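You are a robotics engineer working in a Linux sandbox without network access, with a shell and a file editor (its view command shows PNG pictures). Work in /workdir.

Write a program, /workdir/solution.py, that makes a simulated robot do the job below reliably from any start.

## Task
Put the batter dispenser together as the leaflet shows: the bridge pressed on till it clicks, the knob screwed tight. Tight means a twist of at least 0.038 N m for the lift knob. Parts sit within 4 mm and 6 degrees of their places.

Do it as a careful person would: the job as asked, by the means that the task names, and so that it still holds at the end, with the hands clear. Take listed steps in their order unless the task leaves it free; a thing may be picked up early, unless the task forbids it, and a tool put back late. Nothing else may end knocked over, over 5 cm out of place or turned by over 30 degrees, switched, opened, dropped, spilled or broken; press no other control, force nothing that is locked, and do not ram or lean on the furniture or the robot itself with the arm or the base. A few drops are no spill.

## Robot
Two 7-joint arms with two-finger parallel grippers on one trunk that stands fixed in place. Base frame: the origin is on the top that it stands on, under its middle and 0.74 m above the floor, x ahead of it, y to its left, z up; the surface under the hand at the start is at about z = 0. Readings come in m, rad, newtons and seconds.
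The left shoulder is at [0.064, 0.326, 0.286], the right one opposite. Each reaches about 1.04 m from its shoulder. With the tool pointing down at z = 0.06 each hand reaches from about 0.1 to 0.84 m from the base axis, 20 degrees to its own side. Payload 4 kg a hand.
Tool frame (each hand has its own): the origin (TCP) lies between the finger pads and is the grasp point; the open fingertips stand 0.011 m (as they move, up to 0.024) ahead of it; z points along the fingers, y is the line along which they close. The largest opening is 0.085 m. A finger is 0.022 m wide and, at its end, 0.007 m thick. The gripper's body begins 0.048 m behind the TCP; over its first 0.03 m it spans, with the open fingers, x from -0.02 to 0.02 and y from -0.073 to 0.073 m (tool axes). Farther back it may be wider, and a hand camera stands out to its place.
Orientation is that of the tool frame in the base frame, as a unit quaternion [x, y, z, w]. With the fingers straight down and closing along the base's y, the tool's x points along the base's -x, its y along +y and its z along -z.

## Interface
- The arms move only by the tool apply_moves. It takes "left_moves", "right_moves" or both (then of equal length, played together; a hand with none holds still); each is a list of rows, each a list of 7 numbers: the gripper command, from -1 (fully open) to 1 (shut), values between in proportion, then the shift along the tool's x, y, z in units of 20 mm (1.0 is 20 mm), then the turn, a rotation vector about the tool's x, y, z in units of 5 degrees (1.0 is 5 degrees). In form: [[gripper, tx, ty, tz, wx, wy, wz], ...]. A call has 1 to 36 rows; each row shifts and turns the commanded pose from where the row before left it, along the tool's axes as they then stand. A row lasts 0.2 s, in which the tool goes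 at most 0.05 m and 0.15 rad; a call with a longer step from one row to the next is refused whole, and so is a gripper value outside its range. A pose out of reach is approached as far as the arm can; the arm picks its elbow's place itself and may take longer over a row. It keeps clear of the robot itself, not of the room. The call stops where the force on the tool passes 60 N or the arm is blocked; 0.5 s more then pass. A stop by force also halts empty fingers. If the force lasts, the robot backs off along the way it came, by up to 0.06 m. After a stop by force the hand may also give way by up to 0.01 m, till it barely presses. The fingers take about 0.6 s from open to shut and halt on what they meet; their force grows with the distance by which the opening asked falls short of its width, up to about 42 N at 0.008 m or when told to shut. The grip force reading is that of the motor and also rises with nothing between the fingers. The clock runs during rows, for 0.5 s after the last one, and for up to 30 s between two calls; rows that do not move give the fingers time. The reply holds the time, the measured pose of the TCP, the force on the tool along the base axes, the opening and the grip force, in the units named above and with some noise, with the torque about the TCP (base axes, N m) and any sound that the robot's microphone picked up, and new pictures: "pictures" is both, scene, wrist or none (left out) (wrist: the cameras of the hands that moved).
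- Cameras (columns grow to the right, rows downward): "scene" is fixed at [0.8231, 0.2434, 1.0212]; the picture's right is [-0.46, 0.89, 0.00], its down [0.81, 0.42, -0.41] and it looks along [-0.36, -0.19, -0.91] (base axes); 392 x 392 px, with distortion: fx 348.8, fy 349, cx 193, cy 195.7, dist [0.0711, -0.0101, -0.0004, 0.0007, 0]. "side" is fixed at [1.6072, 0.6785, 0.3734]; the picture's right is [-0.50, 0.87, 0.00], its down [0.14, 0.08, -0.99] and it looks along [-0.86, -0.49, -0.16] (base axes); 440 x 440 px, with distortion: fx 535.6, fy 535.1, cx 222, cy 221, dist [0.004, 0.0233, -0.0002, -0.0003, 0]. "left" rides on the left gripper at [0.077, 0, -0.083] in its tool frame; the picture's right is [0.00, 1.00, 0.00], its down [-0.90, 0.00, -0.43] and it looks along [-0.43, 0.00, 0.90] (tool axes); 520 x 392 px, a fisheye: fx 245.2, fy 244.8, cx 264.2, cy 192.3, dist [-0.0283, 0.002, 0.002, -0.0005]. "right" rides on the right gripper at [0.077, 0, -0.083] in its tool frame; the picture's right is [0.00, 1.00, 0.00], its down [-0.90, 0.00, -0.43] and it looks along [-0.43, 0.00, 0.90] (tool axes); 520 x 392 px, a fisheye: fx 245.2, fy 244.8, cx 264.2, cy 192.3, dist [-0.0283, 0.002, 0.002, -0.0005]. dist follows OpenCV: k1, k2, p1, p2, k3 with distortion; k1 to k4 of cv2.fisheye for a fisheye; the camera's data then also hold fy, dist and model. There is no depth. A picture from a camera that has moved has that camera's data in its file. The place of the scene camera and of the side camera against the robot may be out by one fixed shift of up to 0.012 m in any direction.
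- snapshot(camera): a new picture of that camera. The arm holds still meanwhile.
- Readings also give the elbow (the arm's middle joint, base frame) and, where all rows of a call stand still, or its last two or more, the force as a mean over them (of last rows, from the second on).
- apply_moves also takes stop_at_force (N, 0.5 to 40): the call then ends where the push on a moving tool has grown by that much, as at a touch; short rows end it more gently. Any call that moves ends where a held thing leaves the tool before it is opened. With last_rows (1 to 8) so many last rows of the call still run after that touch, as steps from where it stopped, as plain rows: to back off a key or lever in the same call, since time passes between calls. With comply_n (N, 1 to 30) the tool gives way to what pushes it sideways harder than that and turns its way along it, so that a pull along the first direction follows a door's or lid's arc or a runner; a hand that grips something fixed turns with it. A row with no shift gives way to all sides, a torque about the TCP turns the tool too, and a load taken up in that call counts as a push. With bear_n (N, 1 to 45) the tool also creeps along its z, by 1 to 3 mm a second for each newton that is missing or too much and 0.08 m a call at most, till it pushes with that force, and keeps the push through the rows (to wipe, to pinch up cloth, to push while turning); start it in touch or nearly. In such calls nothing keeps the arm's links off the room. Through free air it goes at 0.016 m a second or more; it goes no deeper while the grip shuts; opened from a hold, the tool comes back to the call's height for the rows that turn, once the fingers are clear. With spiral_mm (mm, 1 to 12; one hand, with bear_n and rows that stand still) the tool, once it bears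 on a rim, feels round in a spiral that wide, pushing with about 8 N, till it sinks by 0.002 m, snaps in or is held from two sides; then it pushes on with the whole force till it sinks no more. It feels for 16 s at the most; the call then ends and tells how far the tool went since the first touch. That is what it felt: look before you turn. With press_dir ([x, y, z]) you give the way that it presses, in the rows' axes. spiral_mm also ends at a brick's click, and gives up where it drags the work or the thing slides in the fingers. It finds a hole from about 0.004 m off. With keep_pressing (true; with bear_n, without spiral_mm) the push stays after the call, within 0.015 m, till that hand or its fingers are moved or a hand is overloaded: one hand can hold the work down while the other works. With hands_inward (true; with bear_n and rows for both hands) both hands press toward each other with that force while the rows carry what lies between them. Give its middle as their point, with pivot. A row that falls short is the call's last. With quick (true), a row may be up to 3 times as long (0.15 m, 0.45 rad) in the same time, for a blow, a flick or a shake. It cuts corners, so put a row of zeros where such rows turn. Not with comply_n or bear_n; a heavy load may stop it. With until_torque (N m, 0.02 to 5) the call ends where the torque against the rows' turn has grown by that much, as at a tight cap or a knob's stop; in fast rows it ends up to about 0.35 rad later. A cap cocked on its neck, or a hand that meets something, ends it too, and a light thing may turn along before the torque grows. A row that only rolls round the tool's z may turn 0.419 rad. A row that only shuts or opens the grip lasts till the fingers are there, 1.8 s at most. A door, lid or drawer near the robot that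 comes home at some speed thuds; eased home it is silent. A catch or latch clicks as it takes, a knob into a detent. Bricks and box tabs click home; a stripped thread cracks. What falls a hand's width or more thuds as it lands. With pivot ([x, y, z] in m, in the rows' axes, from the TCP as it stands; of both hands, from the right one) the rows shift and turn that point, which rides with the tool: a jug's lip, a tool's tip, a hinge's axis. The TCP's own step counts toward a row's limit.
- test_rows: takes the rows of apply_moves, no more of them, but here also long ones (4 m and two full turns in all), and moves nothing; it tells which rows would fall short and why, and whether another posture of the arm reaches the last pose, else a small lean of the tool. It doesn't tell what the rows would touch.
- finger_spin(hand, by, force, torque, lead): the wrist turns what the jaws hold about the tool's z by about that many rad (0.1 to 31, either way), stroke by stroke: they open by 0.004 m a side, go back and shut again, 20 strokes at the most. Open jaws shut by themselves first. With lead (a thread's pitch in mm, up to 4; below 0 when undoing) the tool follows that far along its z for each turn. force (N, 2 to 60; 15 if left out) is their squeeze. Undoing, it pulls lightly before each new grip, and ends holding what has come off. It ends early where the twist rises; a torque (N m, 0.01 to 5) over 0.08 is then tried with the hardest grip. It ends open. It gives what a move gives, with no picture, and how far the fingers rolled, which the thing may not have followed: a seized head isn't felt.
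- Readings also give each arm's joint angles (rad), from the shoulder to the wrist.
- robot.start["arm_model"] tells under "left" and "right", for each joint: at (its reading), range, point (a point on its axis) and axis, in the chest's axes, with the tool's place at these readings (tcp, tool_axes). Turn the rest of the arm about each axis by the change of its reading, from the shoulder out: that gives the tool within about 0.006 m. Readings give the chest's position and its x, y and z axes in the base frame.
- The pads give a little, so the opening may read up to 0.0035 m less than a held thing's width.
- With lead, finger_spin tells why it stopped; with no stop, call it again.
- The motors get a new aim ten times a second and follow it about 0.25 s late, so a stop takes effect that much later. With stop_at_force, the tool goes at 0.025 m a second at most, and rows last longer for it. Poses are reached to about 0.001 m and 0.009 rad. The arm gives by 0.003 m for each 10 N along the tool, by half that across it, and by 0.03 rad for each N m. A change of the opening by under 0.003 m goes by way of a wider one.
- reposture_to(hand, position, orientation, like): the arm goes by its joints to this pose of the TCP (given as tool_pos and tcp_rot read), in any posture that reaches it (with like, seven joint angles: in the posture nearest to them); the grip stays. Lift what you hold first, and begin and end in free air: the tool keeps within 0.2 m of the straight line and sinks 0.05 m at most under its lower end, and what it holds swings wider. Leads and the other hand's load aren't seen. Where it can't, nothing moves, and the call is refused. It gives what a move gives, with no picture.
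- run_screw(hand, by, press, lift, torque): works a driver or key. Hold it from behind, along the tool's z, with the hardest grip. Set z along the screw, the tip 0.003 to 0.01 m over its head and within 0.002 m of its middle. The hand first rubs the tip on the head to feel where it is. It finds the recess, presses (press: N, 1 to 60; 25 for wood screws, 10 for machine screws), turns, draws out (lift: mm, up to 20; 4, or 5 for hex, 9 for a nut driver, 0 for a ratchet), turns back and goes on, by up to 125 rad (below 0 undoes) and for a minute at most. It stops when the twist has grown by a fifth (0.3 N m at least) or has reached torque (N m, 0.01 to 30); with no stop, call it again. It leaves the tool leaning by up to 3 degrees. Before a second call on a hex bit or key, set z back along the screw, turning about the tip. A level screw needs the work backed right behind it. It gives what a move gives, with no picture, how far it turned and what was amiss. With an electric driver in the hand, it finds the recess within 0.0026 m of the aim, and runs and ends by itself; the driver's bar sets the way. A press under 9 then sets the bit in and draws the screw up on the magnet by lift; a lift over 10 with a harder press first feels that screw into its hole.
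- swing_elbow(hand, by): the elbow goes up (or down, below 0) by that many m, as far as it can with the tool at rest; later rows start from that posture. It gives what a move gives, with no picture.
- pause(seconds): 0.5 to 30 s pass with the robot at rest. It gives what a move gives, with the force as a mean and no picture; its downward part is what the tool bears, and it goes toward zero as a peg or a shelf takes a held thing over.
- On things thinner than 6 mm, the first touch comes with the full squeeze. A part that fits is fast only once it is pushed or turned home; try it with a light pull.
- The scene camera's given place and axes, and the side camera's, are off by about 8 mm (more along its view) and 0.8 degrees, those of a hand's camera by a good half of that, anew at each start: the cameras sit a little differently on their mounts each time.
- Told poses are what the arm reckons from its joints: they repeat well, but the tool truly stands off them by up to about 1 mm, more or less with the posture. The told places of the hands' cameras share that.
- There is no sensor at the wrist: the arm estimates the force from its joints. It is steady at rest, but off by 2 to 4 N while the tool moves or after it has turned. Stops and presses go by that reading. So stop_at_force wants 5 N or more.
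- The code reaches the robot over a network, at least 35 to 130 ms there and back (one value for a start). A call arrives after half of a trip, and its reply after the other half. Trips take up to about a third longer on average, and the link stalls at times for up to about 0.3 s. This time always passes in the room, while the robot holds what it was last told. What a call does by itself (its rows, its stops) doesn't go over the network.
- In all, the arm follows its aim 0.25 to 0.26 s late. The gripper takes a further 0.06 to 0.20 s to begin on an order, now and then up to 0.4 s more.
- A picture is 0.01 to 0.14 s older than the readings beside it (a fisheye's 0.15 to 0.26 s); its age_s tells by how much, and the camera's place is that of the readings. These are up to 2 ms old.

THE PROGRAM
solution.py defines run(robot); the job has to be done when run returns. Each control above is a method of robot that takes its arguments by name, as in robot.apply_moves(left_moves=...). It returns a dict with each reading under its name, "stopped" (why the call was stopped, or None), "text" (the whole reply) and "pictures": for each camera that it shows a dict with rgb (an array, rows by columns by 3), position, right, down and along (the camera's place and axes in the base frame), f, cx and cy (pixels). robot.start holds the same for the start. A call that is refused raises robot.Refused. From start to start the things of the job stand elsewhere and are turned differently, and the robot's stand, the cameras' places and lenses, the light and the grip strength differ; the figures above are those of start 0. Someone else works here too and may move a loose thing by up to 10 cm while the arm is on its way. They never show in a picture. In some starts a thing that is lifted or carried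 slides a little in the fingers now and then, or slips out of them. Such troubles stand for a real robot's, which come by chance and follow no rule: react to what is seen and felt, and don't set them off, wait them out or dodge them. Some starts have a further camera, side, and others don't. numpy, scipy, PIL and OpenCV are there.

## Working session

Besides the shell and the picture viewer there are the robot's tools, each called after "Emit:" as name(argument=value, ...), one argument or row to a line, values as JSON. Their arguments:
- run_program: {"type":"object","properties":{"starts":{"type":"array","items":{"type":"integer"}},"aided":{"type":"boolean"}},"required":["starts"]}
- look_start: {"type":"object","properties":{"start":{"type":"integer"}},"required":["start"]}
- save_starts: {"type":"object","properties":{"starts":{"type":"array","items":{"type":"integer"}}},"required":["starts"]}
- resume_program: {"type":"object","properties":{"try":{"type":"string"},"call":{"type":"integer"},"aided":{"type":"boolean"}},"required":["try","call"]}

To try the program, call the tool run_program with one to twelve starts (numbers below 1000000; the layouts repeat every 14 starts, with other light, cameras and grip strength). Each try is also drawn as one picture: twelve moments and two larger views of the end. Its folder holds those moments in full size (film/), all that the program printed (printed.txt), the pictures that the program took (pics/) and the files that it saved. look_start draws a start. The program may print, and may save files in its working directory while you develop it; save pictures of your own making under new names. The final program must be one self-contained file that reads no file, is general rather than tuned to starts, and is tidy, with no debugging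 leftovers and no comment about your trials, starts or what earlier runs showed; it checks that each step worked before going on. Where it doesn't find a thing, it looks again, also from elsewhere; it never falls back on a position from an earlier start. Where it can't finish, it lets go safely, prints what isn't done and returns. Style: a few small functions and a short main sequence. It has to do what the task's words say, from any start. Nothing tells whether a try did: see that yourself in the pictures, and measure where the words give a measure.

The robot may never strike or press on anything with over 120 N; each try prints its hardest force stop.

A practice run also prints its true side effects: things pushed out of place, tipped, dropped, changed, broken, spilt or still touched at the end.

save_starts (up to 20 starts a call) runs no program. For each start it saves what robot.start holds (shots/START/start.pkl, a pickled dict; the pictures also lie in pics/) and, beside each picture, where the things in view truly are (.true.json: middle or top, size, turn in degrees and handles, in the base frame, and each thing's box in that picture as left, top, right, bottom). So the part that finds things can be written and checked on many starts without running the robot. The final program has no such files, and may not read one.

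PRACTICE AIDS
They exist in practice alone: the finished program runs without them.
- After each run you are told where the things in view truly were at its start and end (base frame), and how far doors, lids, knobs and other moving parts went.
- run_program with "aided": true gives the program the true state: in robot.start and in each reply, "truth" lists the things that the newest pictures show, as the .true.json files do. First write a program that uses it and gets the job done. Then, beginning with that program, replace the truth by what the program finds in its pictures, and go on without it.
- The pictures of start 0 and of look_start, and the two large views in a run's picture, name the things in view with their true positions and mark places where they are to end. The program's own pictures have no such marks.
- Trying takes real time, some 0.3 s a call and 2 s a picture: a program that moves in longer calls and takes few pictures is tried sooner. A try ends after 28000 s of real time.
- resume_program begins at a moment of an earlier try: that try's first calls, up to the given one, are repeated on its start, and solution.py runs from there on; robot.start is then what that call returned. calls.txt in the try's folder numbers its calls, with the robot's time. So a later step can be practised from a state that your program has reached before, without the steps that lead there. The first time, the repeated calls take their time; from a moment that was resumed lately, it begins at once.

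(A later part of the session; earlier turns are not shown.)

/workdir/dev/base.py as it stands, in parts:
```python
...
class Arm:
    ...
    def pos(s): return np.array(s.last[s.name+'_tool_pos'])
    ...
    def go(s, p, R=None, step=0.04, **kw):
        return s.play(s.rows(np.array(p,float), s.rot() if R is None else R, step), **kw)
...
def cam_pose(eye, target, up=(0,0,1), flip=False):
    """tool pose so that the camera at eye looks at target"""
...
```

Emit:
run_program(
  starts=[6],
)

```text
start 6: the program ran to its end; ended at 19 s after 16 calls; force stops 0; side effects: none; picture: runs/002_start6/film.png
truly, at the start (base frame, m): dispenser stand middle [0.231, 0.011, 0.089], turned 78.0 degrees; drip cup middle [0.391, -0.237, 0.015], turned 91.0 degrees; hoop bracket middle [0.285, 0.221, 0.017], turned 54.0 degrees; batter hopper middle [0.264, 0.411, 0.069], turned -104.0 degrees; valve rod middle [0.289, -0.224, 0.096], turned -103.0 degrees; valve spring middle [0.28, -0.265, 0.045], turned -103.0 degrees; guide bridge middle [0.255, -0.127, 0.014], turned -150.0 degrees; lift knob middle [0.27, -0.306, 0.04], turned -103.0 degrees; leaflet middle [0.501, 0.025, 0.133], turned -90.0 degrees; parts block middle [0.28, -0.265, 0.023], turned -103.0 degrees; draining pot middle [0.264, 0.411, 0.052], turned -104.0 degrees
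truly, at the end (base frame, m): dispenser stand middle [0.231, 0.011, 0.089], turned 78.0 degrees; drip cup middle [0.391, -0.237, 0.015], turned 91.0 degrees; hoop bracket middle [0.285, 0.221, 0.017], turned 54.0 degrees; batter hopper middle [0.264, 0.411, 0.069], turned -104.0 degrees; valve rod middle [0.289, -0.224, 0.096], turned -103.0 degrees; valve spring middle [0.28, -0.265, 0.045], turned -103.0 degrees; guide bridge middle [0.255, -0.127, 0.014], turned -150.0 degrees; lift knob middle [0.27, -0.306, 0.04], turned -103.0 degrees; leaflet middle [0.501, 0.025, 0.133], turned -90.0 degrees; draining pot middle [0.264, 0.411, 0.052], turned -104.0 degrees; parts block middle [0.28, -0.265, 0.023], turned -103.0 degrees
left_grasp_force: 0.1
left_joint angles: [-1.588, 0.759, -2.128, 1.794, 0.639, 1.766, 2.595]
left_elbow: [0.04, 0.616, 0.5951]
right_tool_pos: [0.4211, -0.0808, 0.1474]
right_tcp_rot: [-0.001, 0.986, -0.004, 0.164]
right_force: [0.3, 0.8, -0.7]
right_wrist_torque: [-0.14, 0.24, 0.02]
right_grip_width: 0.0852
right_grasp_force: 0.1
right_joint angles: [0.117, 0.557, -0.911, 2.023, 1.035, 0.836, 1.48]
right_elbow: [0.2782, -0.3121, 0.646]
right joints allow a turn about the tool's z of: [6.283, -1.745]
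chest position: [-0.0, 0.0001, 0.2857]
chest axes: [[1.0, 0.0, 0.0], [0.0, 1.0, 0.0], [0.0, 0.0, 1.0]]
[0.42091513 0.025      0.14745559] [[-0.9449798   0.          0.32712868]
 [ 0.          1.          0.        ]
 [-0.32712868  0.         -0.9449798 ]]
t: 17.0
left_tool_pos: [0.2995, 0.4506, 0.3499]
left_tcp_rot: [0.001, 1.0, 0.001, 0.0]
left_force: [-0.8, 2.3, 1.3]
left_wrist_torque: [-0.15, -0.18, -0.08]
left_grip_width: 0.0852
left_grasp_force: 0.0
left_joint angles: [-1.588, 0.759, -2.128, 1.794, 0.639, 1.766, 2.595]
left_elbow: [0.0399, 0.6151, 0.595]
right_tool_pos: [0.4208, 0.0255, 0.1474]
right_tcp_rot: [0.001, 0.986, -0.001, 0.167]
right_force: [0.6, 1.0, -0.1]
right_wrist_torque: [-0.15, 0.17, 0.08]
right_grip_width: 0.0852
right_grasp_force: 0.1
right_joint angles: [0.393, 0.691, -0.859, 1.77, 1.023, 0.993, 1.412]
right_elbow: [0.307, -0.2361, 0.613]
right joints allow a turn about the tool's z of: [6.283, -1.745]
chest position: [-0.0, 0.0001, 0.2857]
chest axes: [[1.0, 0.0, 0.0], [0.0, 1.0, 0.0], [0.0, 0.0, 1.0]]
[0.42091513 0.13       0.14745559] [[-0.9449798   0.          0.32712868]
 [ 0.          1.          0.        ]
 [-0.32712868  0.         -0.9449798 ]]
t: 18.4
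left_tool_pos: [0.2995, 0.4506, 0.3499]
left_tcp_rot: [0.001, 1.0, 0.0, 0.0]
left_force: [-0.4, 1.5, 1.6]
left_wrist_torque: [-0.05, -0.04, -0.05]
left_grip_width: 0.0852
left_grasp_force: 0.0
left_joint angles: [-1.588, 0.759, -2.128, 1.794, 0.639, 1.766, 2.595]
left_elbow: [0.0399, 0.616, 0.5951]
right_tool_pos: [0.42, 0.1302, 0.1485]
right_tcp_rot: [0.001, 0.986, 0.001, 0.166]
right_force: [-0.2, -1.0, -0.1]
right_wrist_torque: [0.17, -0.01, -0.03]
right_grip_width: 0.0852
right_grasp_force: 0.1
right_joint angles: [0.611, 0.843, -0.833, 1.452, 1.019, 1.154, 1.435]
right_elbow: [0.319, -0.1579, 0.5689]
right joints allow a turn about the tool's z of: [5.934, -1.745]
chest position: [-0.0, 0.0001, 0.2857]
chest axes: [[1.0, 0.0001, 0.0], [-0.0001, 1.0, 0.0], [0.0, 0.0, 1.0]]
```

```bash
cd /workdir; ls -R runs/002_start6; head -30 runs/002_start6/printed.txt; cat runs/002_start6/calls.txt | cut -c1-200
```

```text
runs/002_start6:
calls.txt
film
film.png
pics
printed.txt
solution.py

runs/002_start6/film:
00_0s.png
01_0s.png
02_7s.png
03_7s.png
04_7s.png
05_12s.png
06_12s.png
07_18s.png
08_18s.png
09_18s.png
10_19s.png
11_19s.png

runs/002_start6/pics:
000_left.json
000_left.png
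000_right.json
000_right.png
000_scene.json
000_scene.png
000_side.json
000_side.png
005_right.json
005_right.png
007_right.json
007_right.png
010_right.json
010_right.png
012_right.json
012_right.png
014_right.json
014_right.png
016_right.json
016_right.png
019_right.json
019_right.png
['Refused', '__class__', '__delattr__', '__dict__', '__dir__', '__doc__', '__eq__', '__firstlineno__', '__format__', '__ge__', '__getattr__', '__getattribute__', '__getstate__', '__gt__', '__hash__', '__init__', '__init_subclass__', '__le__', '__lt__', '__module__', '__ne__', '__new__', '__reduce__', '__reduce_ex__', '__repr__', '__setattr__', '__sizeof__', '__static_attributes__', '__str__', '__subclasshook__', '__weakref__', '_answer', '_n', 'start']
t: 6.6
left_tool_pos: [0.2995, 0.4505, 0.3499]
left_tcp_rot: [0.001, 1.0, 0.0, 0.0]
left_force: [-0.6, 0.8, 0.9]
left_wrist_torque: [0.03, -0.19, -0.09]
left_grip_width: 0.0852
left_grasp_force: 0.0
left_joint angles: [-1.588, 0.759, -2.128, 1.794, 0.639, 1.766, 2.595]
left_elbow: [0.0399, 0.616, 0.5952]
right_tool_pos: [0.2508, -0.1005, 0.3503]
right_tcp_rot: [0.001, 1.0, 0.0, 0.0]
right_force: [-0.6, 0.8, -0.4]
right_wrist_torque: [-0.22, 0.07, -0.09]
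right_grip_width: 0.0852
right_grasp_force: 0.2
right_joint angles: [-0.614, -0.03, -1.417, 1.723, -0.03, 1.422, 2.34]
right_elbow: [0.0391, -0.328, 0.7059]
right joints allow a turn about the tool's z of: [6.283, -2.094]
chest position: [-0.0, 0.0001, 0.2857]
chest axes: [[1.0, 0.0, 0.0], [0.0, 1.0, 0.0], [0.0, 0.0, 1.0]]
[0.34991513 0.025      0.29975559] [[-0.9449798   0.          0.32712868]
 [ 0.          1.          0.        ]
 [-0.32712868  0.         -0.9449798 ]]
t: 8.5
left_tool_pos: [0.2995, 0.4505, 0.35]
left_tcp_rot: [0.001, 1.0, 0.001, 0.0]
left_force: [-0.7, 0.5, 0.2]
left_wrist_torque: [-0.02, -0.06, -0.01]
left_grip_width: 0.0852
1 4.2 s apply_moves
2 6.6 s apply_moves
3 8.5 s apply_moves
4 8.6 s snapshot
5 10.2 s apply_moves
6 10.3 s snapshot
7 12.2 s apply_moves
8 12.3 s snapshot
9 13.5 s apply_moves
10 13.6 s snapshot
11 15.7 s apply_moves
12 15.8 s snapshot
13 17.0 s apply_moves
14 17.1 s snapshot
15 18.4 s apply_moves
16 18.5 s snapshot
```

View /workdir/runs/002_start6/film.png

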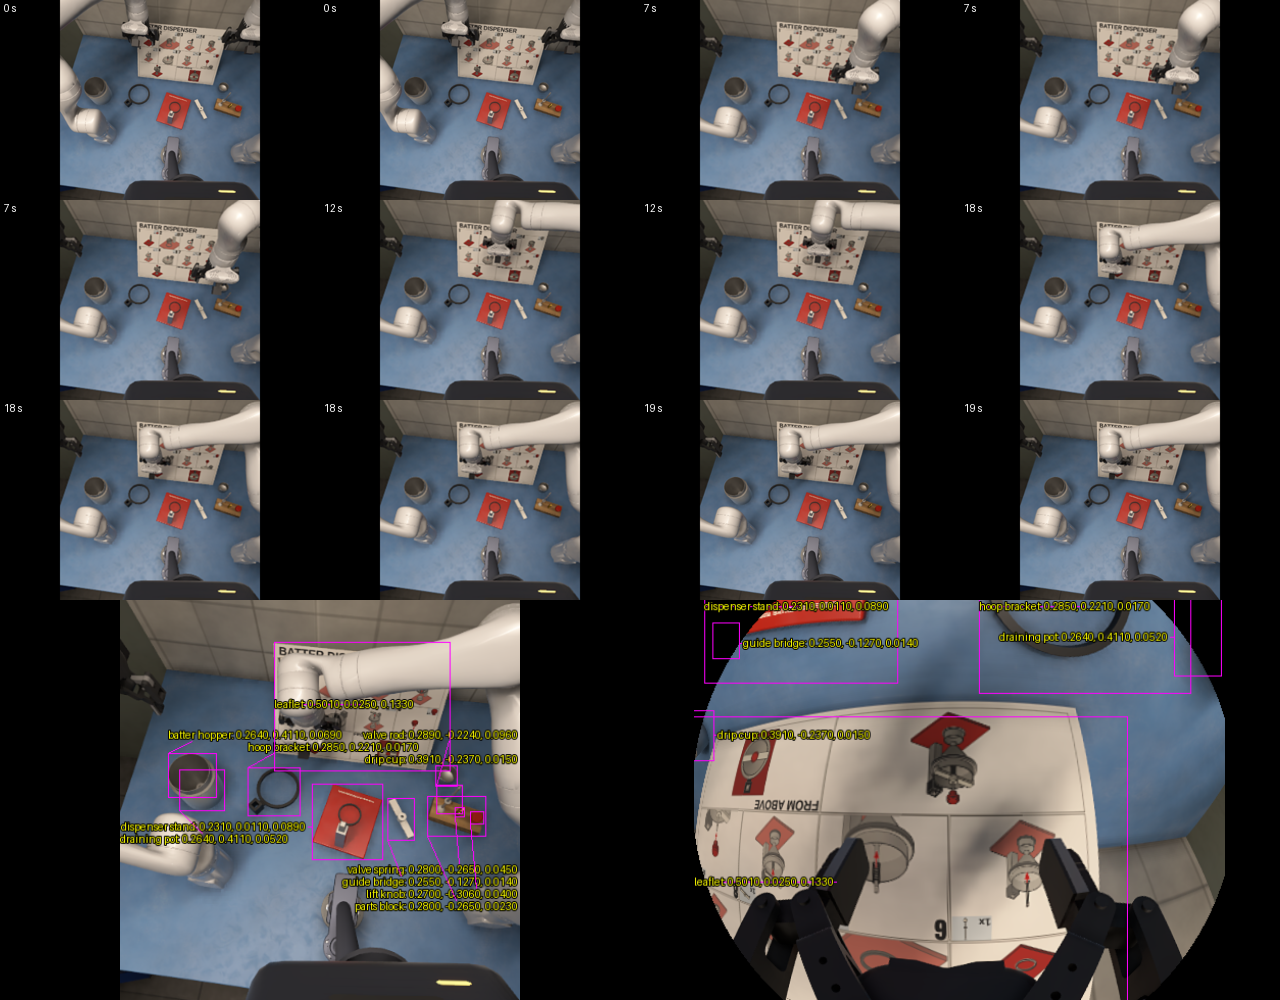

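```bash
cd /workdir; cat > dev/mont.py <<'EOF'
import sys
from PIL import Image, ImageDraw
def mont(files,out,cols=2,scale=2,rot=0,crop=None):
    ims=[]
    for f in files:
        m=Image.open(f).convert('RGB')
        if crop: m=m.crop(crop)
        if rot: m=m.rotate(rot,expand=True)
        m=m.resize((int(m.width*scale),int(m.height*scale)),Image.BICUBIC)
        ImageDraw.Draw(m).text((4,4),'/'.join(f.split('/')[-3:]),fill=(255,255,0))
        ims.append(m)
    w=max(m.width for m in ims);h=max(m.height for m in ims)
    W=Image.new('RGB',(w*min(cols,len(ims)),h*((len(ims)+cols-1)//cols)))
    for i,m in enumerate(ims): W.paste(m,(w*(i%cols),h*(i//cols)))
    W.save(out)
if __name__=='__main__':
    import argparse
    a=argparse.ArgumentParser(); a.add_argument('f',nargs='+'); a.add_argument('-o',default='/tmp/m.png'); a.add_argument('-c',type=int,default=2); a.add_argument('-s',type=float,default=2); a.add_argument('-r',type=int,default=0); a.add_argument('--crop',type=int,nargs=4)
    a=a.parse_args(); mont(a.f,a.o,a.c,a.s,a.r,a.crop)
EOF
P=runs/002_start6/pics; python3 dev/mont.py $P/005_right.png $P/007_right.png $P/010_right.png $P/012_right.png -r 180 -o /tmp/m1.png;  python3 dev/mont.py $P/014_right.png $P/016_right.png $P/019_right.png -r 180 -o /tmp/m2.png
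```

```text
(no output)
```

View /tmp/m1.png

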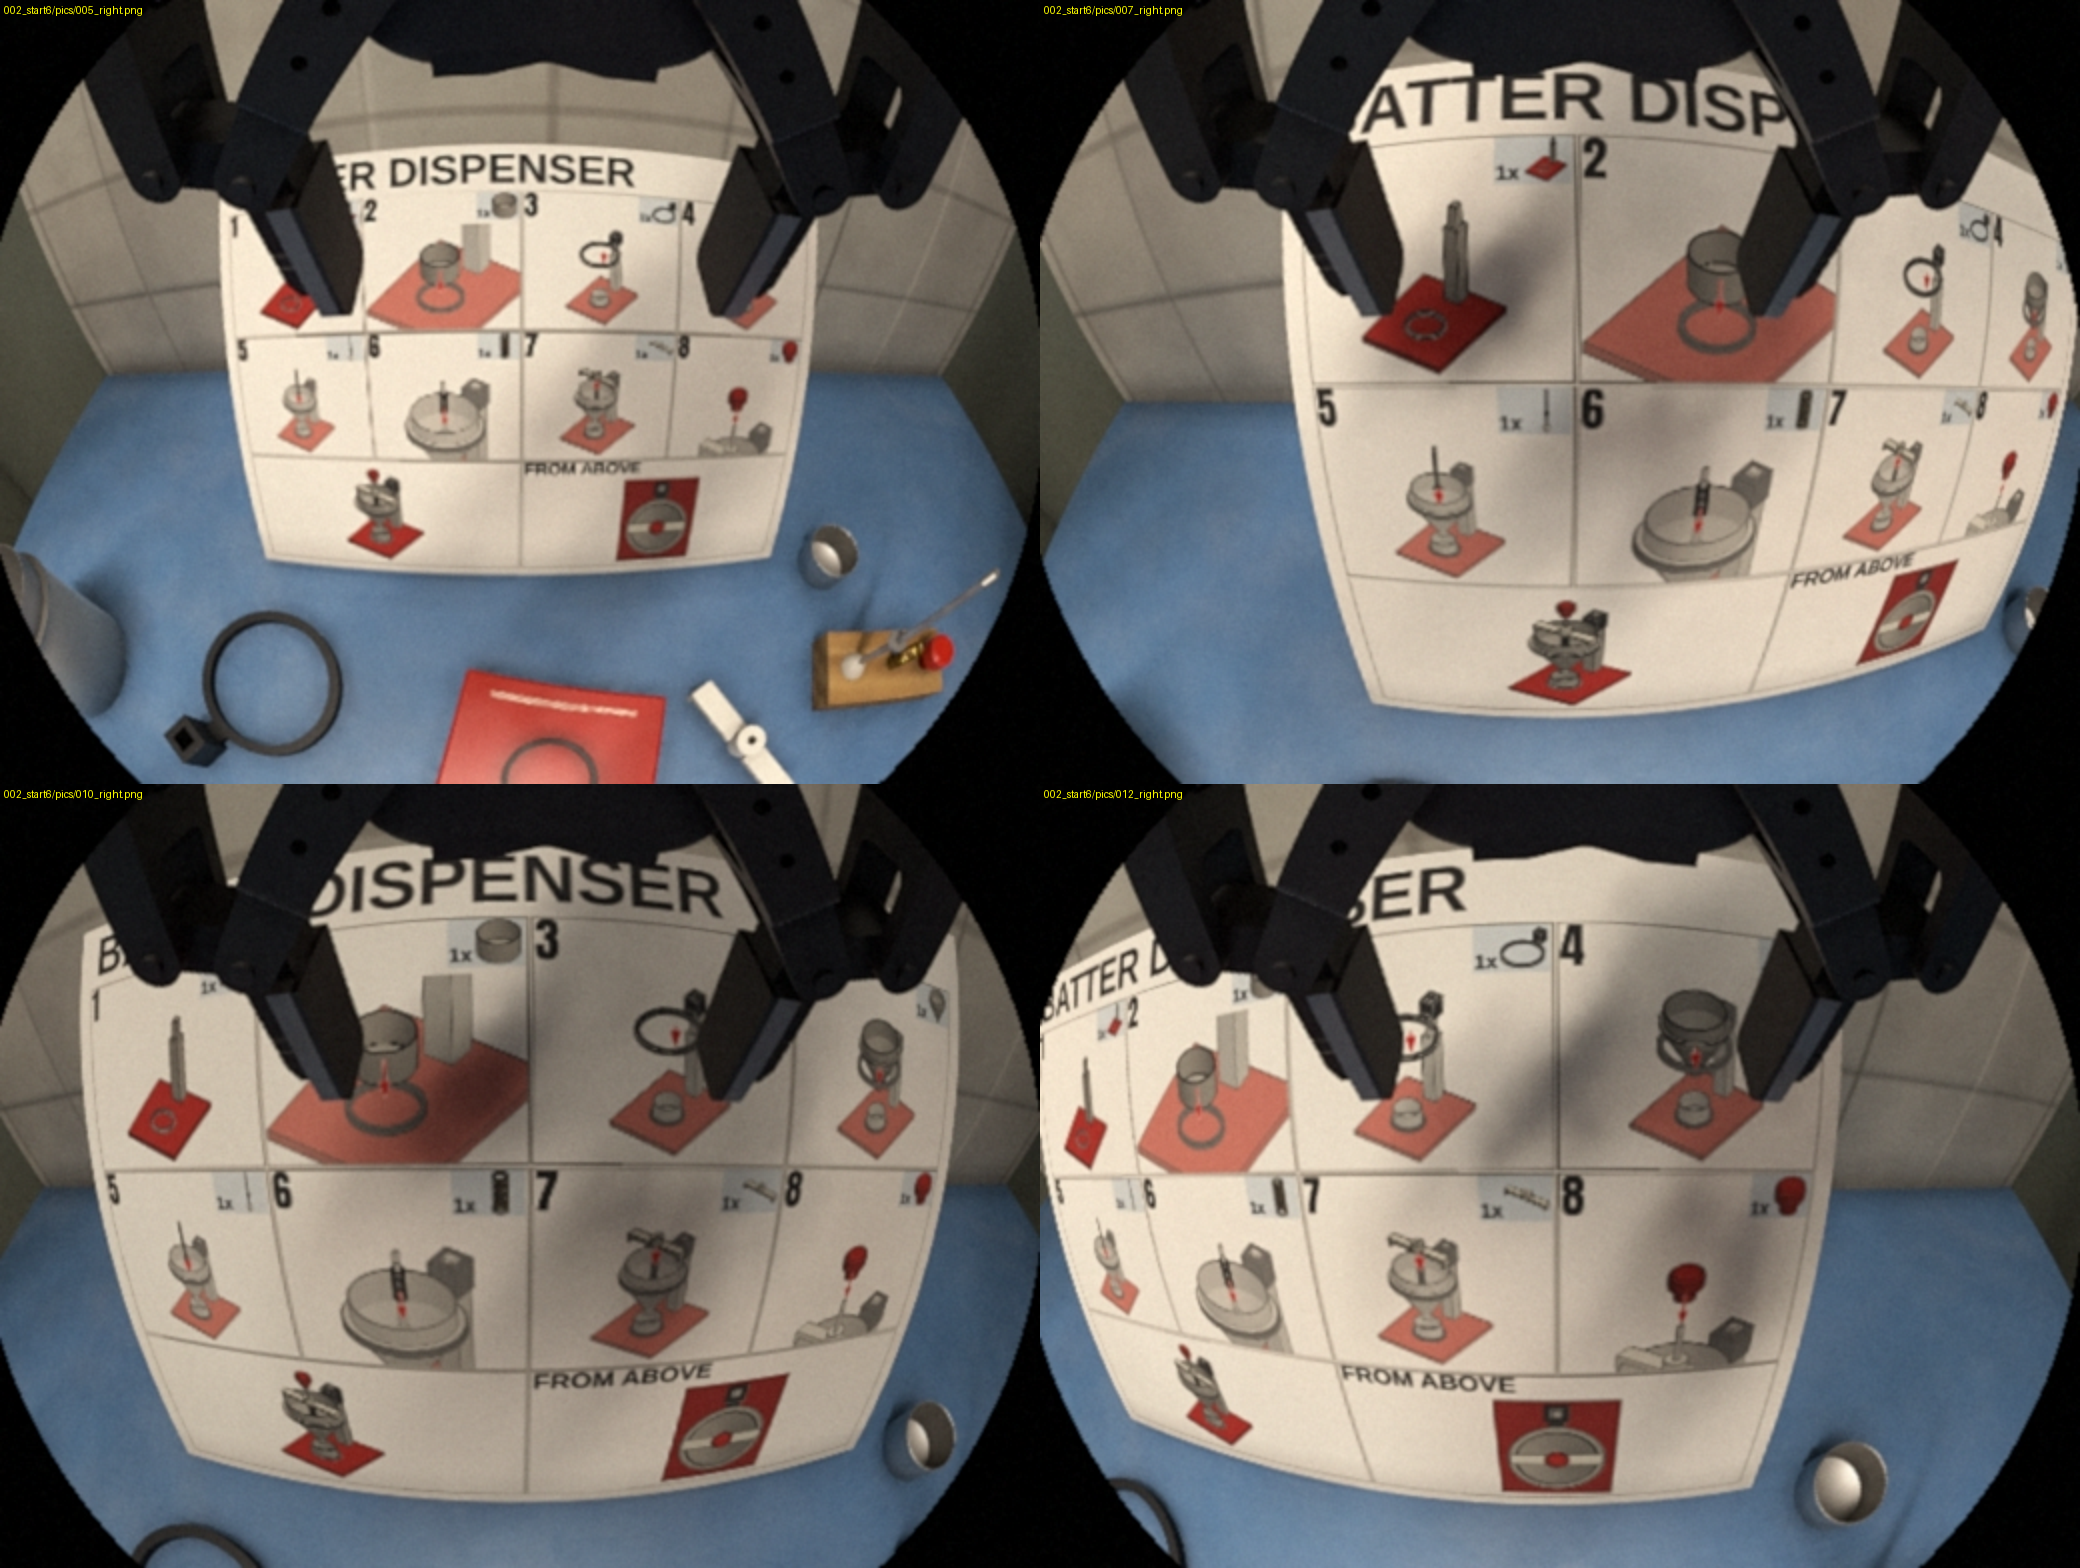

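View /tmp/m2.png

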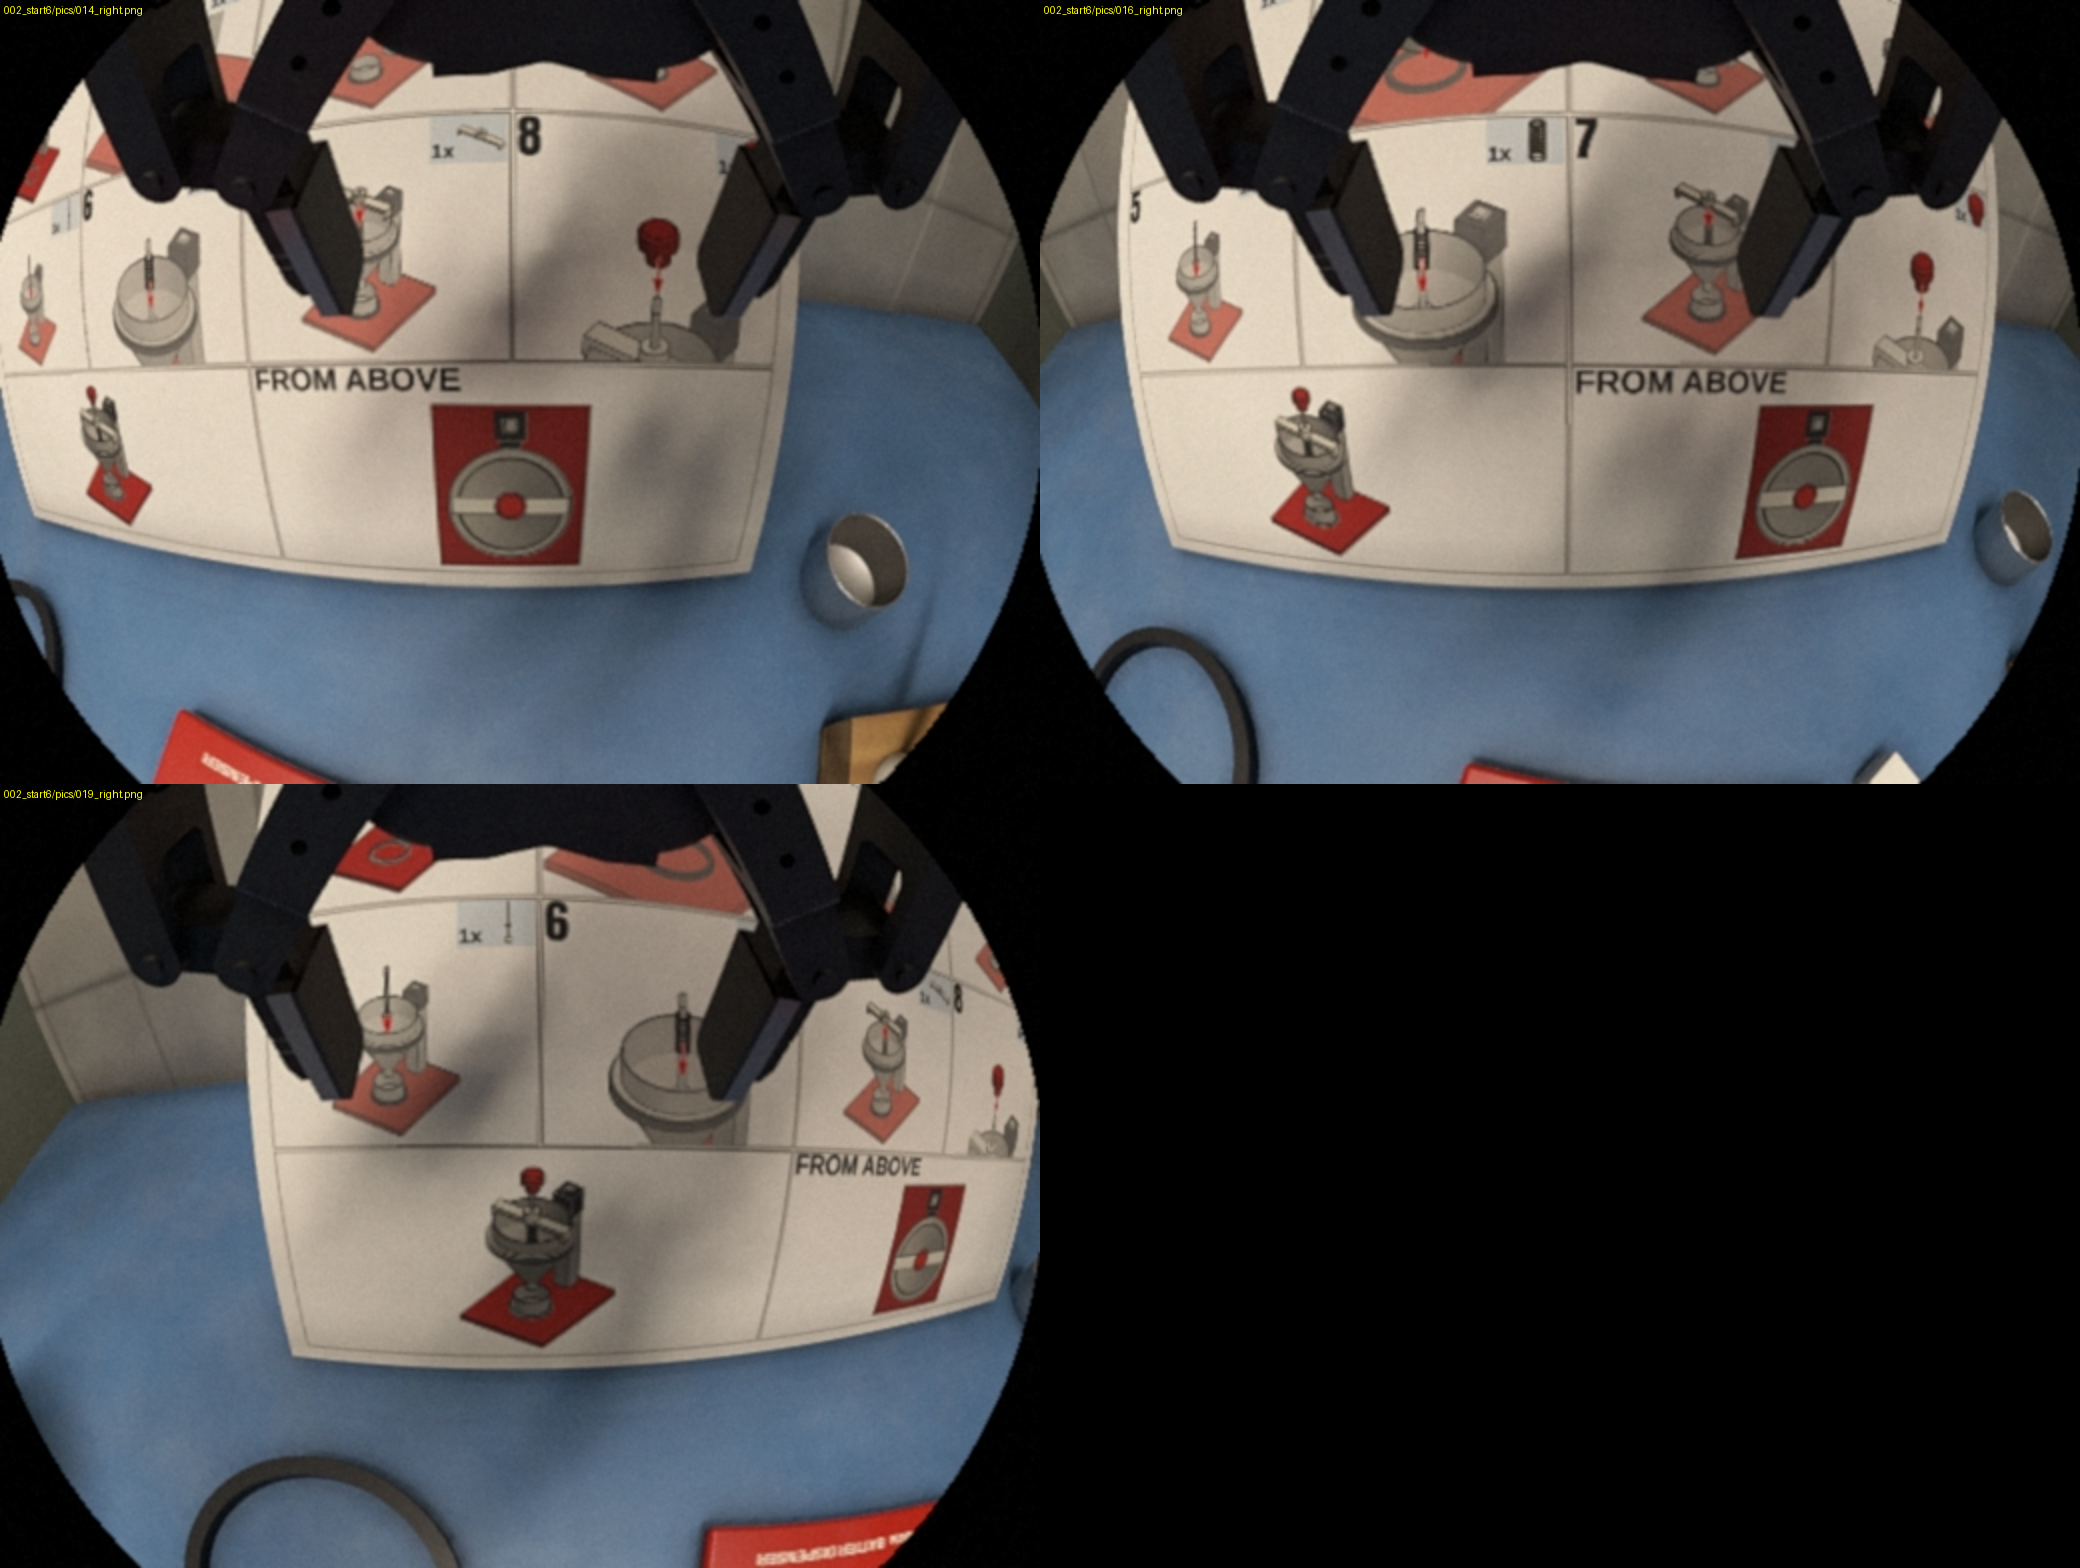

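```bash
cd /workdir; python3 dev/mont.py shots/{9,12,13,1,7,10}/pics/000_side.png -c 3 -s 1.5 -o /tmp/m1.png; python3 - <<'EOF'
import pickle
for s in range(14):
    st=pickle.load(open(f'shots/{s}/start.pkl','rb'))
    print(s, st['left_joint angles'], st['right_joint angles'], st['arm_model']['left']['point'][0], st['arm_model']['right']['point'][0], st['pictures']['side']['position'], st['pictures']['left']['cx'], st['pictures']['right']['cx'],st['pictures']['left']['dist'])
EOF
```

```text
0 [2.391, -0.84, 1.442, 1.641, 0.833, 1.621, 2.182] [0.389, 0.194, -0.337, 1.485, 0.065, 1.473, 2.414] [0.06, 0.33, -0.1283] [0.06, -0.33, -0.1283] [1.6072 0.6785 0.3734] 264.2 264.2 [-0.0283  0.002   0.002  -0.0005]
1 [-0.639, 0.421, -1.148, 1.415, 0.379, 1.546, 2.66] [0.3, 0.403, -0.398, 1.351, 0.154, 1.421, 2.45] [0.06, 0.33, -0.1283] [0.06, -0.33, -0.1283] [ 0.3499 -0.6779  0.5368] 264.2 264.2 [-0.0283  0.002   0.002  -0.0005]
2 [0.031, 0.14, -0.335, 1.532, 0.045, 1.478, 2.775] [0.031, 0.408, -0.642, 1.597, 0.257, 1.223, 2.417] [0.06, 0.33, -0.1283] [0.06, -0.33, -0.1283] [1.2874 0.9857 0.6157] 264.2 264.2 [-0.0283  0.002   0.002  -0.0005]
3 [-0.365, 0.553, -1.038, 1.428, 0.476, 1.426, 2.466] [-0.236, 0.297, -0.785, 1.676, 0.22, 1.257, 2.545] [0.06, 0.33, -0.1283] [0.06, -0.33, -0.1283] [1.2011 0.5417 0.4695] 264.2 264.2 [-0.0283  0.002   0.002  -0.0005]
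4 [-0.44, 0.63, -1.218, 1.442, 0.588, 1.475, 2.374] [-0.016, 0.353, -0.698, 1.436, 0.225, 1.433, 2.457] [0.06, 0.33, -0.1283] [0.06, -0.33, -0.1283] [0.1794 1.0237 0.3527] 264.2 264.2 [-0.0283  0.002   0.002  -0.0005]
5 [-0.105, 0.229, -0.595, 1.573, 0.129, 1.381, 2.639] [-0.576, 0.368, -1.271, 1.566, 0.353, 1.468, 2.429] [0.06, 0.33, -0.1283] [0.06, -0.33, -0.1283] [-0.2673  1.2681  0.5103] 264.2 264.2 [-0.0283  0.002   0.002  -0.0005]
6 [-0.066, 0.255, -0.571, 1.625, 0.141, 1.304, 2.615] [-0.538, 0.382, -1.253, 1.559, 0.365, 1.464, 2.407] [0.06, 0.33, -0.1283] [0.06, -0.33, -0.1283] [0.3912 0.8912 0.3854] 264.2 264.2 [-0.0283  0.002   0.002  -0.0005]
7 [-0.099, 0.408, -0.787, 1.62, 0.302, 1.241, 2.395] [-0.182, 0.325, -0.791, 1.604, 0.237, 1.311, 2.498] [0.06, 0.33, -0.1283] [0.06, -0.33, -0.1283] [ 0.4815 -0.6536  0.5376] 264.2 264.2 [-0.0283  0.002   0.002  -0.0005]
8 [-0.576, 0.332, -0.937, 1.454, 0.265, 1.491, 2.784] [0.061, 0.401, -0.628, 1.539, 0.243, 1.279, 2.421] [0.06, 0.33, -0.1283] [0.06, -0.33, -0.1283] [-0.0837  0.9156  0.4279] 264.2 264.2 [-0.0283  0.002   0.002  -0.0005]
9 [0.482, 0.499, -0.342, 1.037, 0.162, 1.63, 2.368] [0.386, 0.305, 0.979, 1.758, -0.271, 1.222, -2.477] [0.06, 0.33, -0.1283] [0.06, -0.33, -0.1283] [-1.0965 -1.7723  0.7719] 264.2 264.2 [-0.0283  0.002   0.002  -0.0005]
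10 [-0.232, 0.311, -0.801, 1.672, 0.234, 1.257, 2.525] [-0.201, 0.349, -0.815, 1.663, 0.269, 1.243, 2.471] [0.06, 0.33, -0.1283] [0.06, -0.33, -0.1283] [1.4329 0.381  0.3419] 264.2 264.2 [-0.0283  0.002   0.002  -0.0005]
11 [0.014, 0.269, -0.508, 1.597, 0.134, 1.311, 2.599] [0.065, 0.386, -0.618, 1.515, 0.227, 1.314, 2.436] [0.06, 0.33, -0.1283] [0.06, -0.33, -0.1283] [1.4271 0.9189 0.5408] 264.2 264.2 [-0.0283  0.002   0.002  -0.0005]
12 [0.379, 0.482, 0.73, 1.386, -0.319, 1.395, -2.791] [0.644, 0.293, -0.126, 1.515, 0.037, 1.335, 2.367] [0.06, 0.33, -0.1283] [0.06, -0.33, -0.1283] [1.0885 0.7004 0.5035] 264.2 264.2 [-0.0283  0.002   0.002  -0.0005]
13 [0.143, 0.328, -0.461, 1.497, 0.147, 1.351, 2.525] [-0.161, 0.344, -0.791, 1.6, 0.251, 1.302, 2.471] [0.06, 0.33, -0.1283] [0.06, -0.33, -0.1283] [1.1251 0.5471 0.3509] 264.2 264.2 [-0.0283  0.002   0.002  -0.0005]
```

View /tmp/m1.png

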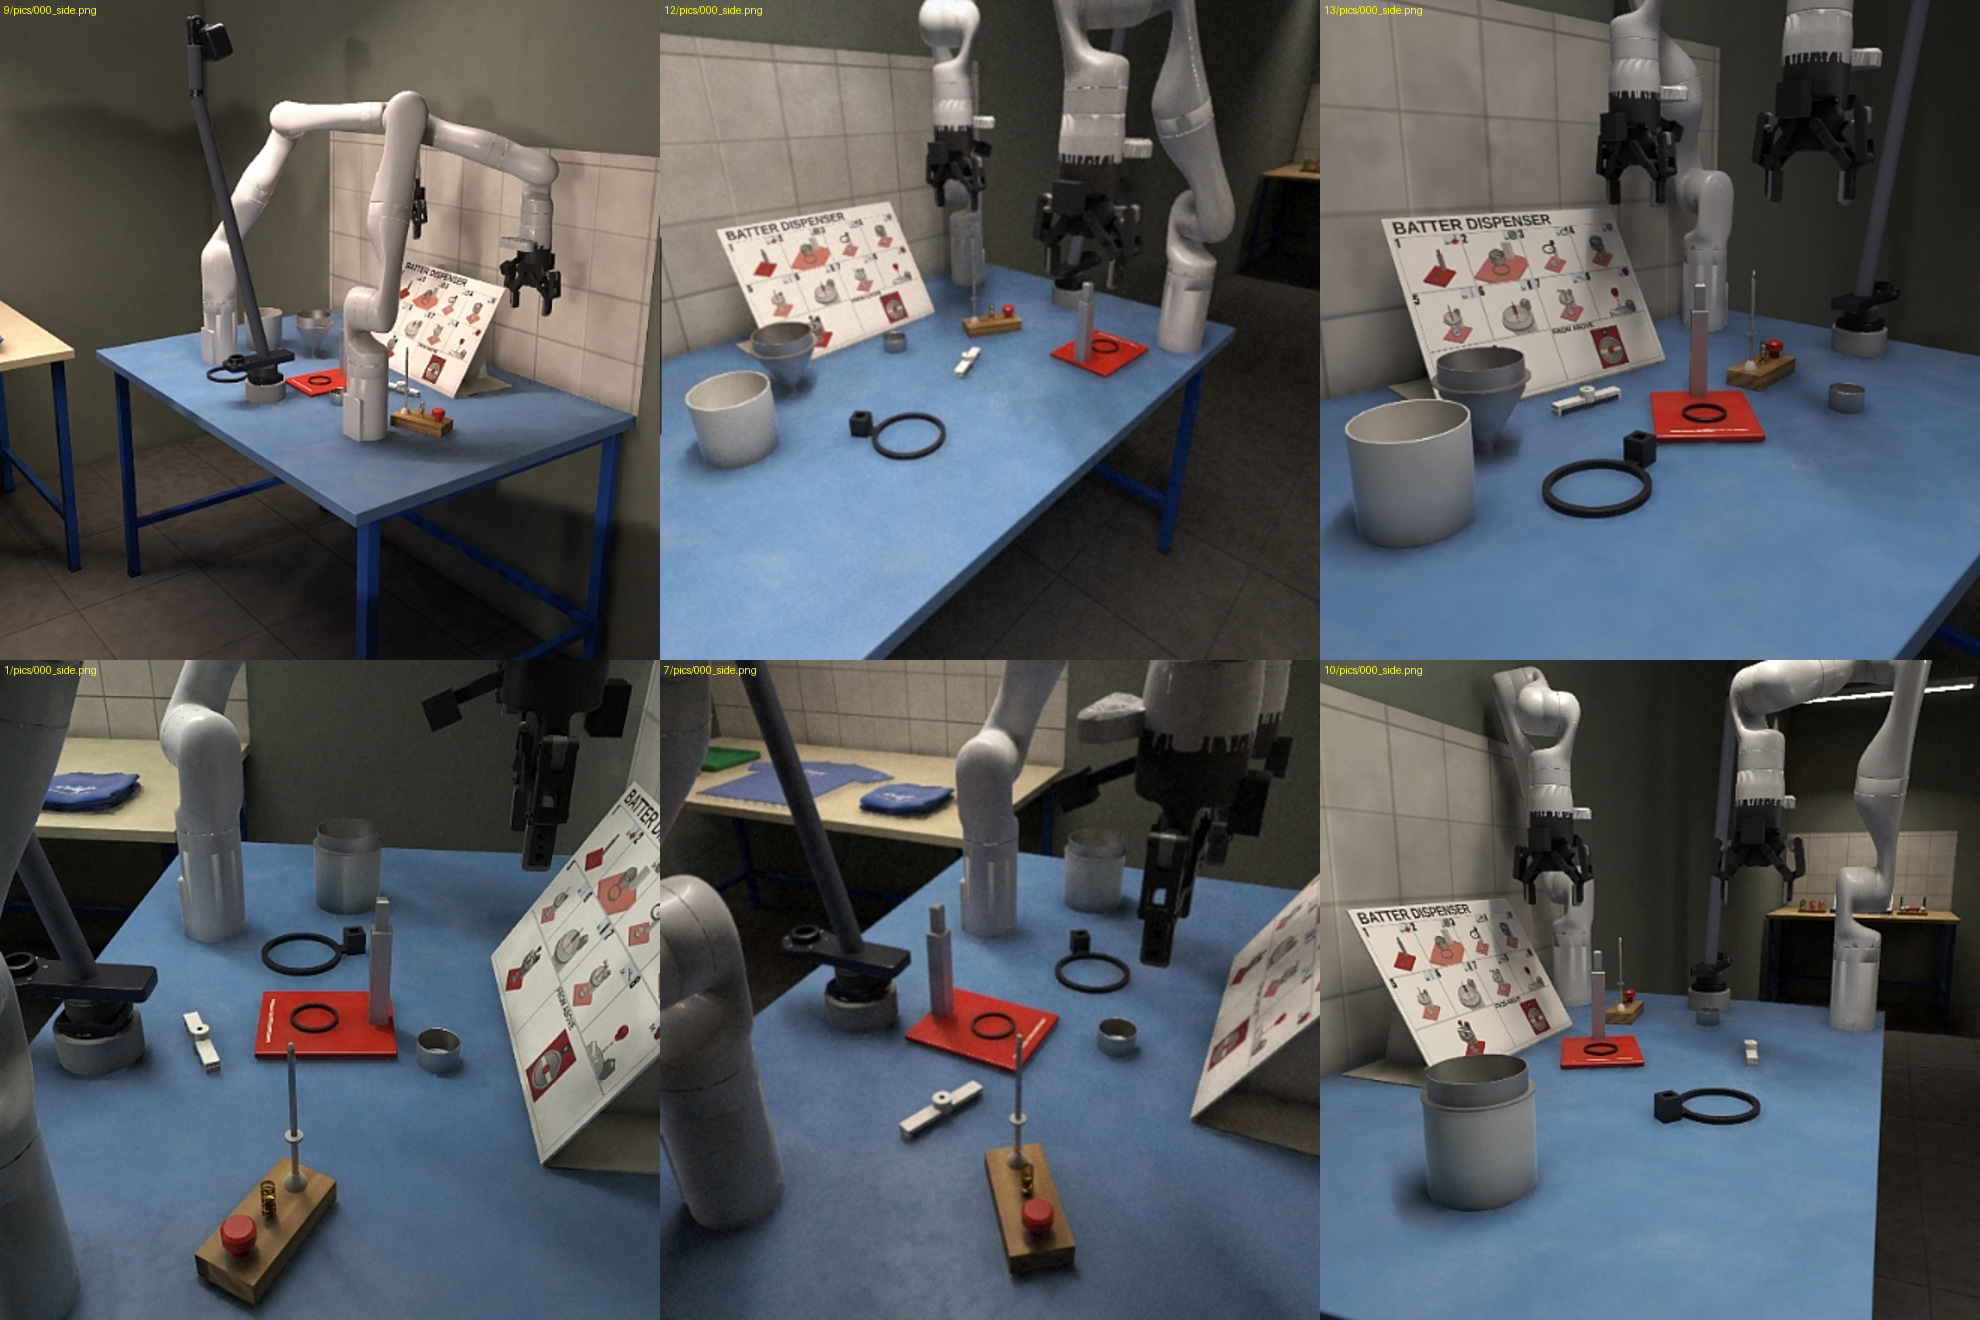

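```bash
cd /workdir; cat dev/base.py > solution.py; cat >> solution.py <<'EOF'

def run(robot):
    a = Arm(robot,'right'); l = Arm(robot,'left')
    log=[]
    T={t['name']:t for t in robot.start['truth']} if isinstance(robot.start['truth'],list) else robot.start['truth']
    print(T)
    def shot(arm,tag):
        robot.pause(seconds=0.5)
        r=robot.snapshot(camera=arm.name); arm.last=r
        log.append((tag,arm.name,r['pictures'][arm.name],{k:v for k,v in r.items() if k!='pictures'}))
        print(tag,r[arm.name+'_tool_pos'],r[arm.name+'_tcp_rot'])
    def view(arm,tag,c,d,az,el,safe=0.3):
        c=np.array(c); az=np.radians(az); el=np.radians(el)
        v=np.array([np.cos(az)*np.cos(el),np.sin(az)*np.cos(el),-np.sin(el)])
        p,R=cam_pose(c-v*d,c,flip=True)
        try:
            q=arm.pos(); q[2]=max(q[2],safe); arm.go(q)
            arm.go([p[0],p[1],max(p[2],safe)],R)
            arm.go(p,R)
            shot(arm,tag)
        except robot.Refused as e: print(e)
    a.go([0.3,-0.35,0.4]); 
    S=[0.474,0.011]
    # stand
    for az in (-90,-30,30,-150):
        view(l,'stand',[*S,0.05],0.33,az,68,0.28)
    view(l,'post',[0.43,-0.035,0.17],0.16,-90,75,0.28)
    view(l,'post',[0.43,-0.035,0.15],0.18,-60,50,0.28)
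    view(l,'cup',[0.297,0.132,0.02],0.17,-60,70,0.25)
    view(l,'cup',[0.297,0.132,0.02],0.17,-120,55,0.25)
    view(l,'hoop',[0.693,0.056,0.02],0.2,-60,75,0.25)
    view(l,'hoop',[0.693,0.056,0.02],0.2,-90,55,0.25)
    view(l,'hoop',[0.64,0.046,0.03],0.15,-90,75,0.25)
    view(l,'hopper',[0.74,-0.109,0.08],0.22,-60,75,0.3)
    view(l,'hopper',[0.74,-0.109,0.06],0.26,-80,45,0.3)
    l.go([0.6,0.1,0.35]); l.go([0.4,0.35,0.35])
    a.go([0.35,-0.15,0.4])
    view(a,'bridge',[0.552,-0.142,0.015],0.17,90,85,0.3) if 0 else None
    view(a,'bridge',[0.552,-0.135,0.015],0.17,0,75,0.3)
    view(a,'bridge',[0.552,-0.135,0.015],0.18,-50,60,0.3)
    view(a,'block',[0.266,-0.035,0.05],0.28,60,70,0.3)
    view(a,'block',[0.24,-0.04,0.05],0.19,90,55,0.3)
    view(a,'rod',[0.308,-0.03,0.1],0.22,90,45,0.3)
    view(a,'rodtop',[0.308,-0.03,0.18],0.14,90,55,0.3)
    pickle.dump(log,open('log.pkl','wb'))
EOF
```

```text
(no output)
```

Emit:
run_program(
  starts=[13],
  aided=true,
)

```text
start 13: the program crashed; ended at 10 s after 6 calls; force stops 0; side effects: pressed on batter bench tiles with the arm or base; picture: runs/003_start13/film.png
truly, at the start (base frame, m): dispenser stand middle [0.474, 0.011, 0.089], turned 136.0 degrees; drip cup middle [0.297, 0.132, 0.015], turned -70.0 degrees; hoop bracket middle [0.693, 0.056, 0.017], turned 100.0 degrees; batter hopper middle [0.74, -0.109, 0.06], turned -27.0 degrees; valve rod middle [0.308, -0.03, 0.096], turned -173.0 degrees; valve spring middle [0.266, -0.035, 0.045], turned -173.0 degrees; guide bridge middle [0.552, -0.142, 0.014], turned -5.0 degrees; lift knob middle [0.225, -0.04, 0.04], turned -173.0 degrees; leaflet middle [0.514, -0.319, 0.133], turned 177.0 degrees; parts block middle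 [0.266, -0.035, 0.023], turned -173.0 degrees
truly, at the end (base frame, m): dispenser stand middle [0.474, 0.011, 0.089], turned 136.0 degrees; drip cup middle [0.297, 0.132, 0.015], turned -70.0 degrees; hoop bracket middle [0.693, 0.056, 0.017], turned 100.0 degrees; batter hopper middle [0.74, -0.109, 0.06], turned -27.0 degrees; valve rod middle [0.308, -0.03, 0.096], turned -173.0 degrees; valve spring middle [0.266, -0.035, 0.045], turned -173.0 degrees; guide bridge middle [0.552, -0.142, 0.014], turned -5.0 degrees; lift knob middle [0.225, -0.04, 0.04], turned -173.0 degrees; parts block middle [0.266, -0.035, 0.023], turned -173.0 degrees; leaflet middle [0.514, -0.319, 0.133], turned 177.0 degrees
{'dispenser stand': {'name': 'dispenser stand', 'centre': [0.474, 0.011, 0.089], 'size': [0.14, 0.17, 0.178], 'yaw': 136.0, 'tilt': 0, 'foot_top_z': [0.0, 0.178]}, 'drip cup': {'name': 'drip cup', 'centre': [0.297, 0.132, 0.015], 'size': [0.05, 0.05, 0.03], 'yaw': -70.0, 'tilt': 0, 'foot_top_z': [0.0, 0.03]}, 'hoop bracket': {'name': 'hoop bracket', 'centre': [0.693, 0.056, 0.017], 'size': [0.118, 0.153, 0.034], 'yaw': 100.0, 'tilt': 0, 'foot_top_z': [0.0, 0.034]}, 'batter hopper': {'name': 'batter hopper', 'centre': [0.74, -0.109, 0.06], 'size': [0.114, 0.114, 0.12], 'yaw': -27.0, 'tilt': 0, 'foot_top_z': [0.0, 0.12]}, 'valve rod': {'name': 'valve rod', 'centre': [0.308, -0.03, 0.096], 'size': [0.022, 0.022, 0.176], 'yaw': -173.0, 'tilt': 0, 'foot_top_z': [0.008, 0.184]}, 'valve spring': {'name': 'valve spring', 'centre': [0.266, -0.035, 0.045], 'size': [0.013, 0.013, 0.037], 'yaw': -173.0, 'tilt': 0, 'foot_top_z': [0.026, 0.063]}, 'guide bridge': {'name': 'guide bridge', 'centre': [0.552, -0.142, 0.014], 'size': [0.111, 0.021, 0.027], 'yaw': -5.0, 'tilt': 0,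 'foot_top_z': [0.0, 0.027]}, 'lift knob': {'name': 'lift knob', 'centre': [0.225, -0.04, 0.04], 'size': [0.03, 0.03, 0.028], 'yaw': -173.0, 'tilt': 0, 'foot_top_z': [0.026, 0.054]}, 'leaflet': {'name': 'leaflet', 'centre': [0.514, -0.319, 0.133], 'size': [0.42, 0.193, 0.265], 'yaw': 177.0, 'tilt': 0, 'foot_top_z': [0.0, 0.265]}, 'parts block': {'name': 'parts block', 'centre': [0.266, -0.035, 0.023], 'size': [0.13, 0.06, 0.046], 'yaw': -173.0, 'tilt': 0, 'foot_top_z': [0.0, 0.046]}}
stopped stopped in row 7 (right hand): the arm was blocked (upper arm on something outside); the commanded pose is now the measured one
Traceback (most recent call last):
  File "solution.py", line 69, in run
    view(l,'stand',[*S,0.05],0.33,az,68,0.28)
    ~~~~^^^^^^^^^^^^^^^^^^^^^^^^^^^^^^^^^^^^^
  File "solution.py", line 63, in view
    shot(arm,tag)
    ~~~~^^^^^^^^^
  File "solution.py", line 54, in shot
    print(tag,r[arm.name+'_tool_pos'],r[arm.name+'_tcp_rot'])
              ~^^^^^^^^^^^^^^^^^^^^^^
KeyError: 'left_tool_pos'
```

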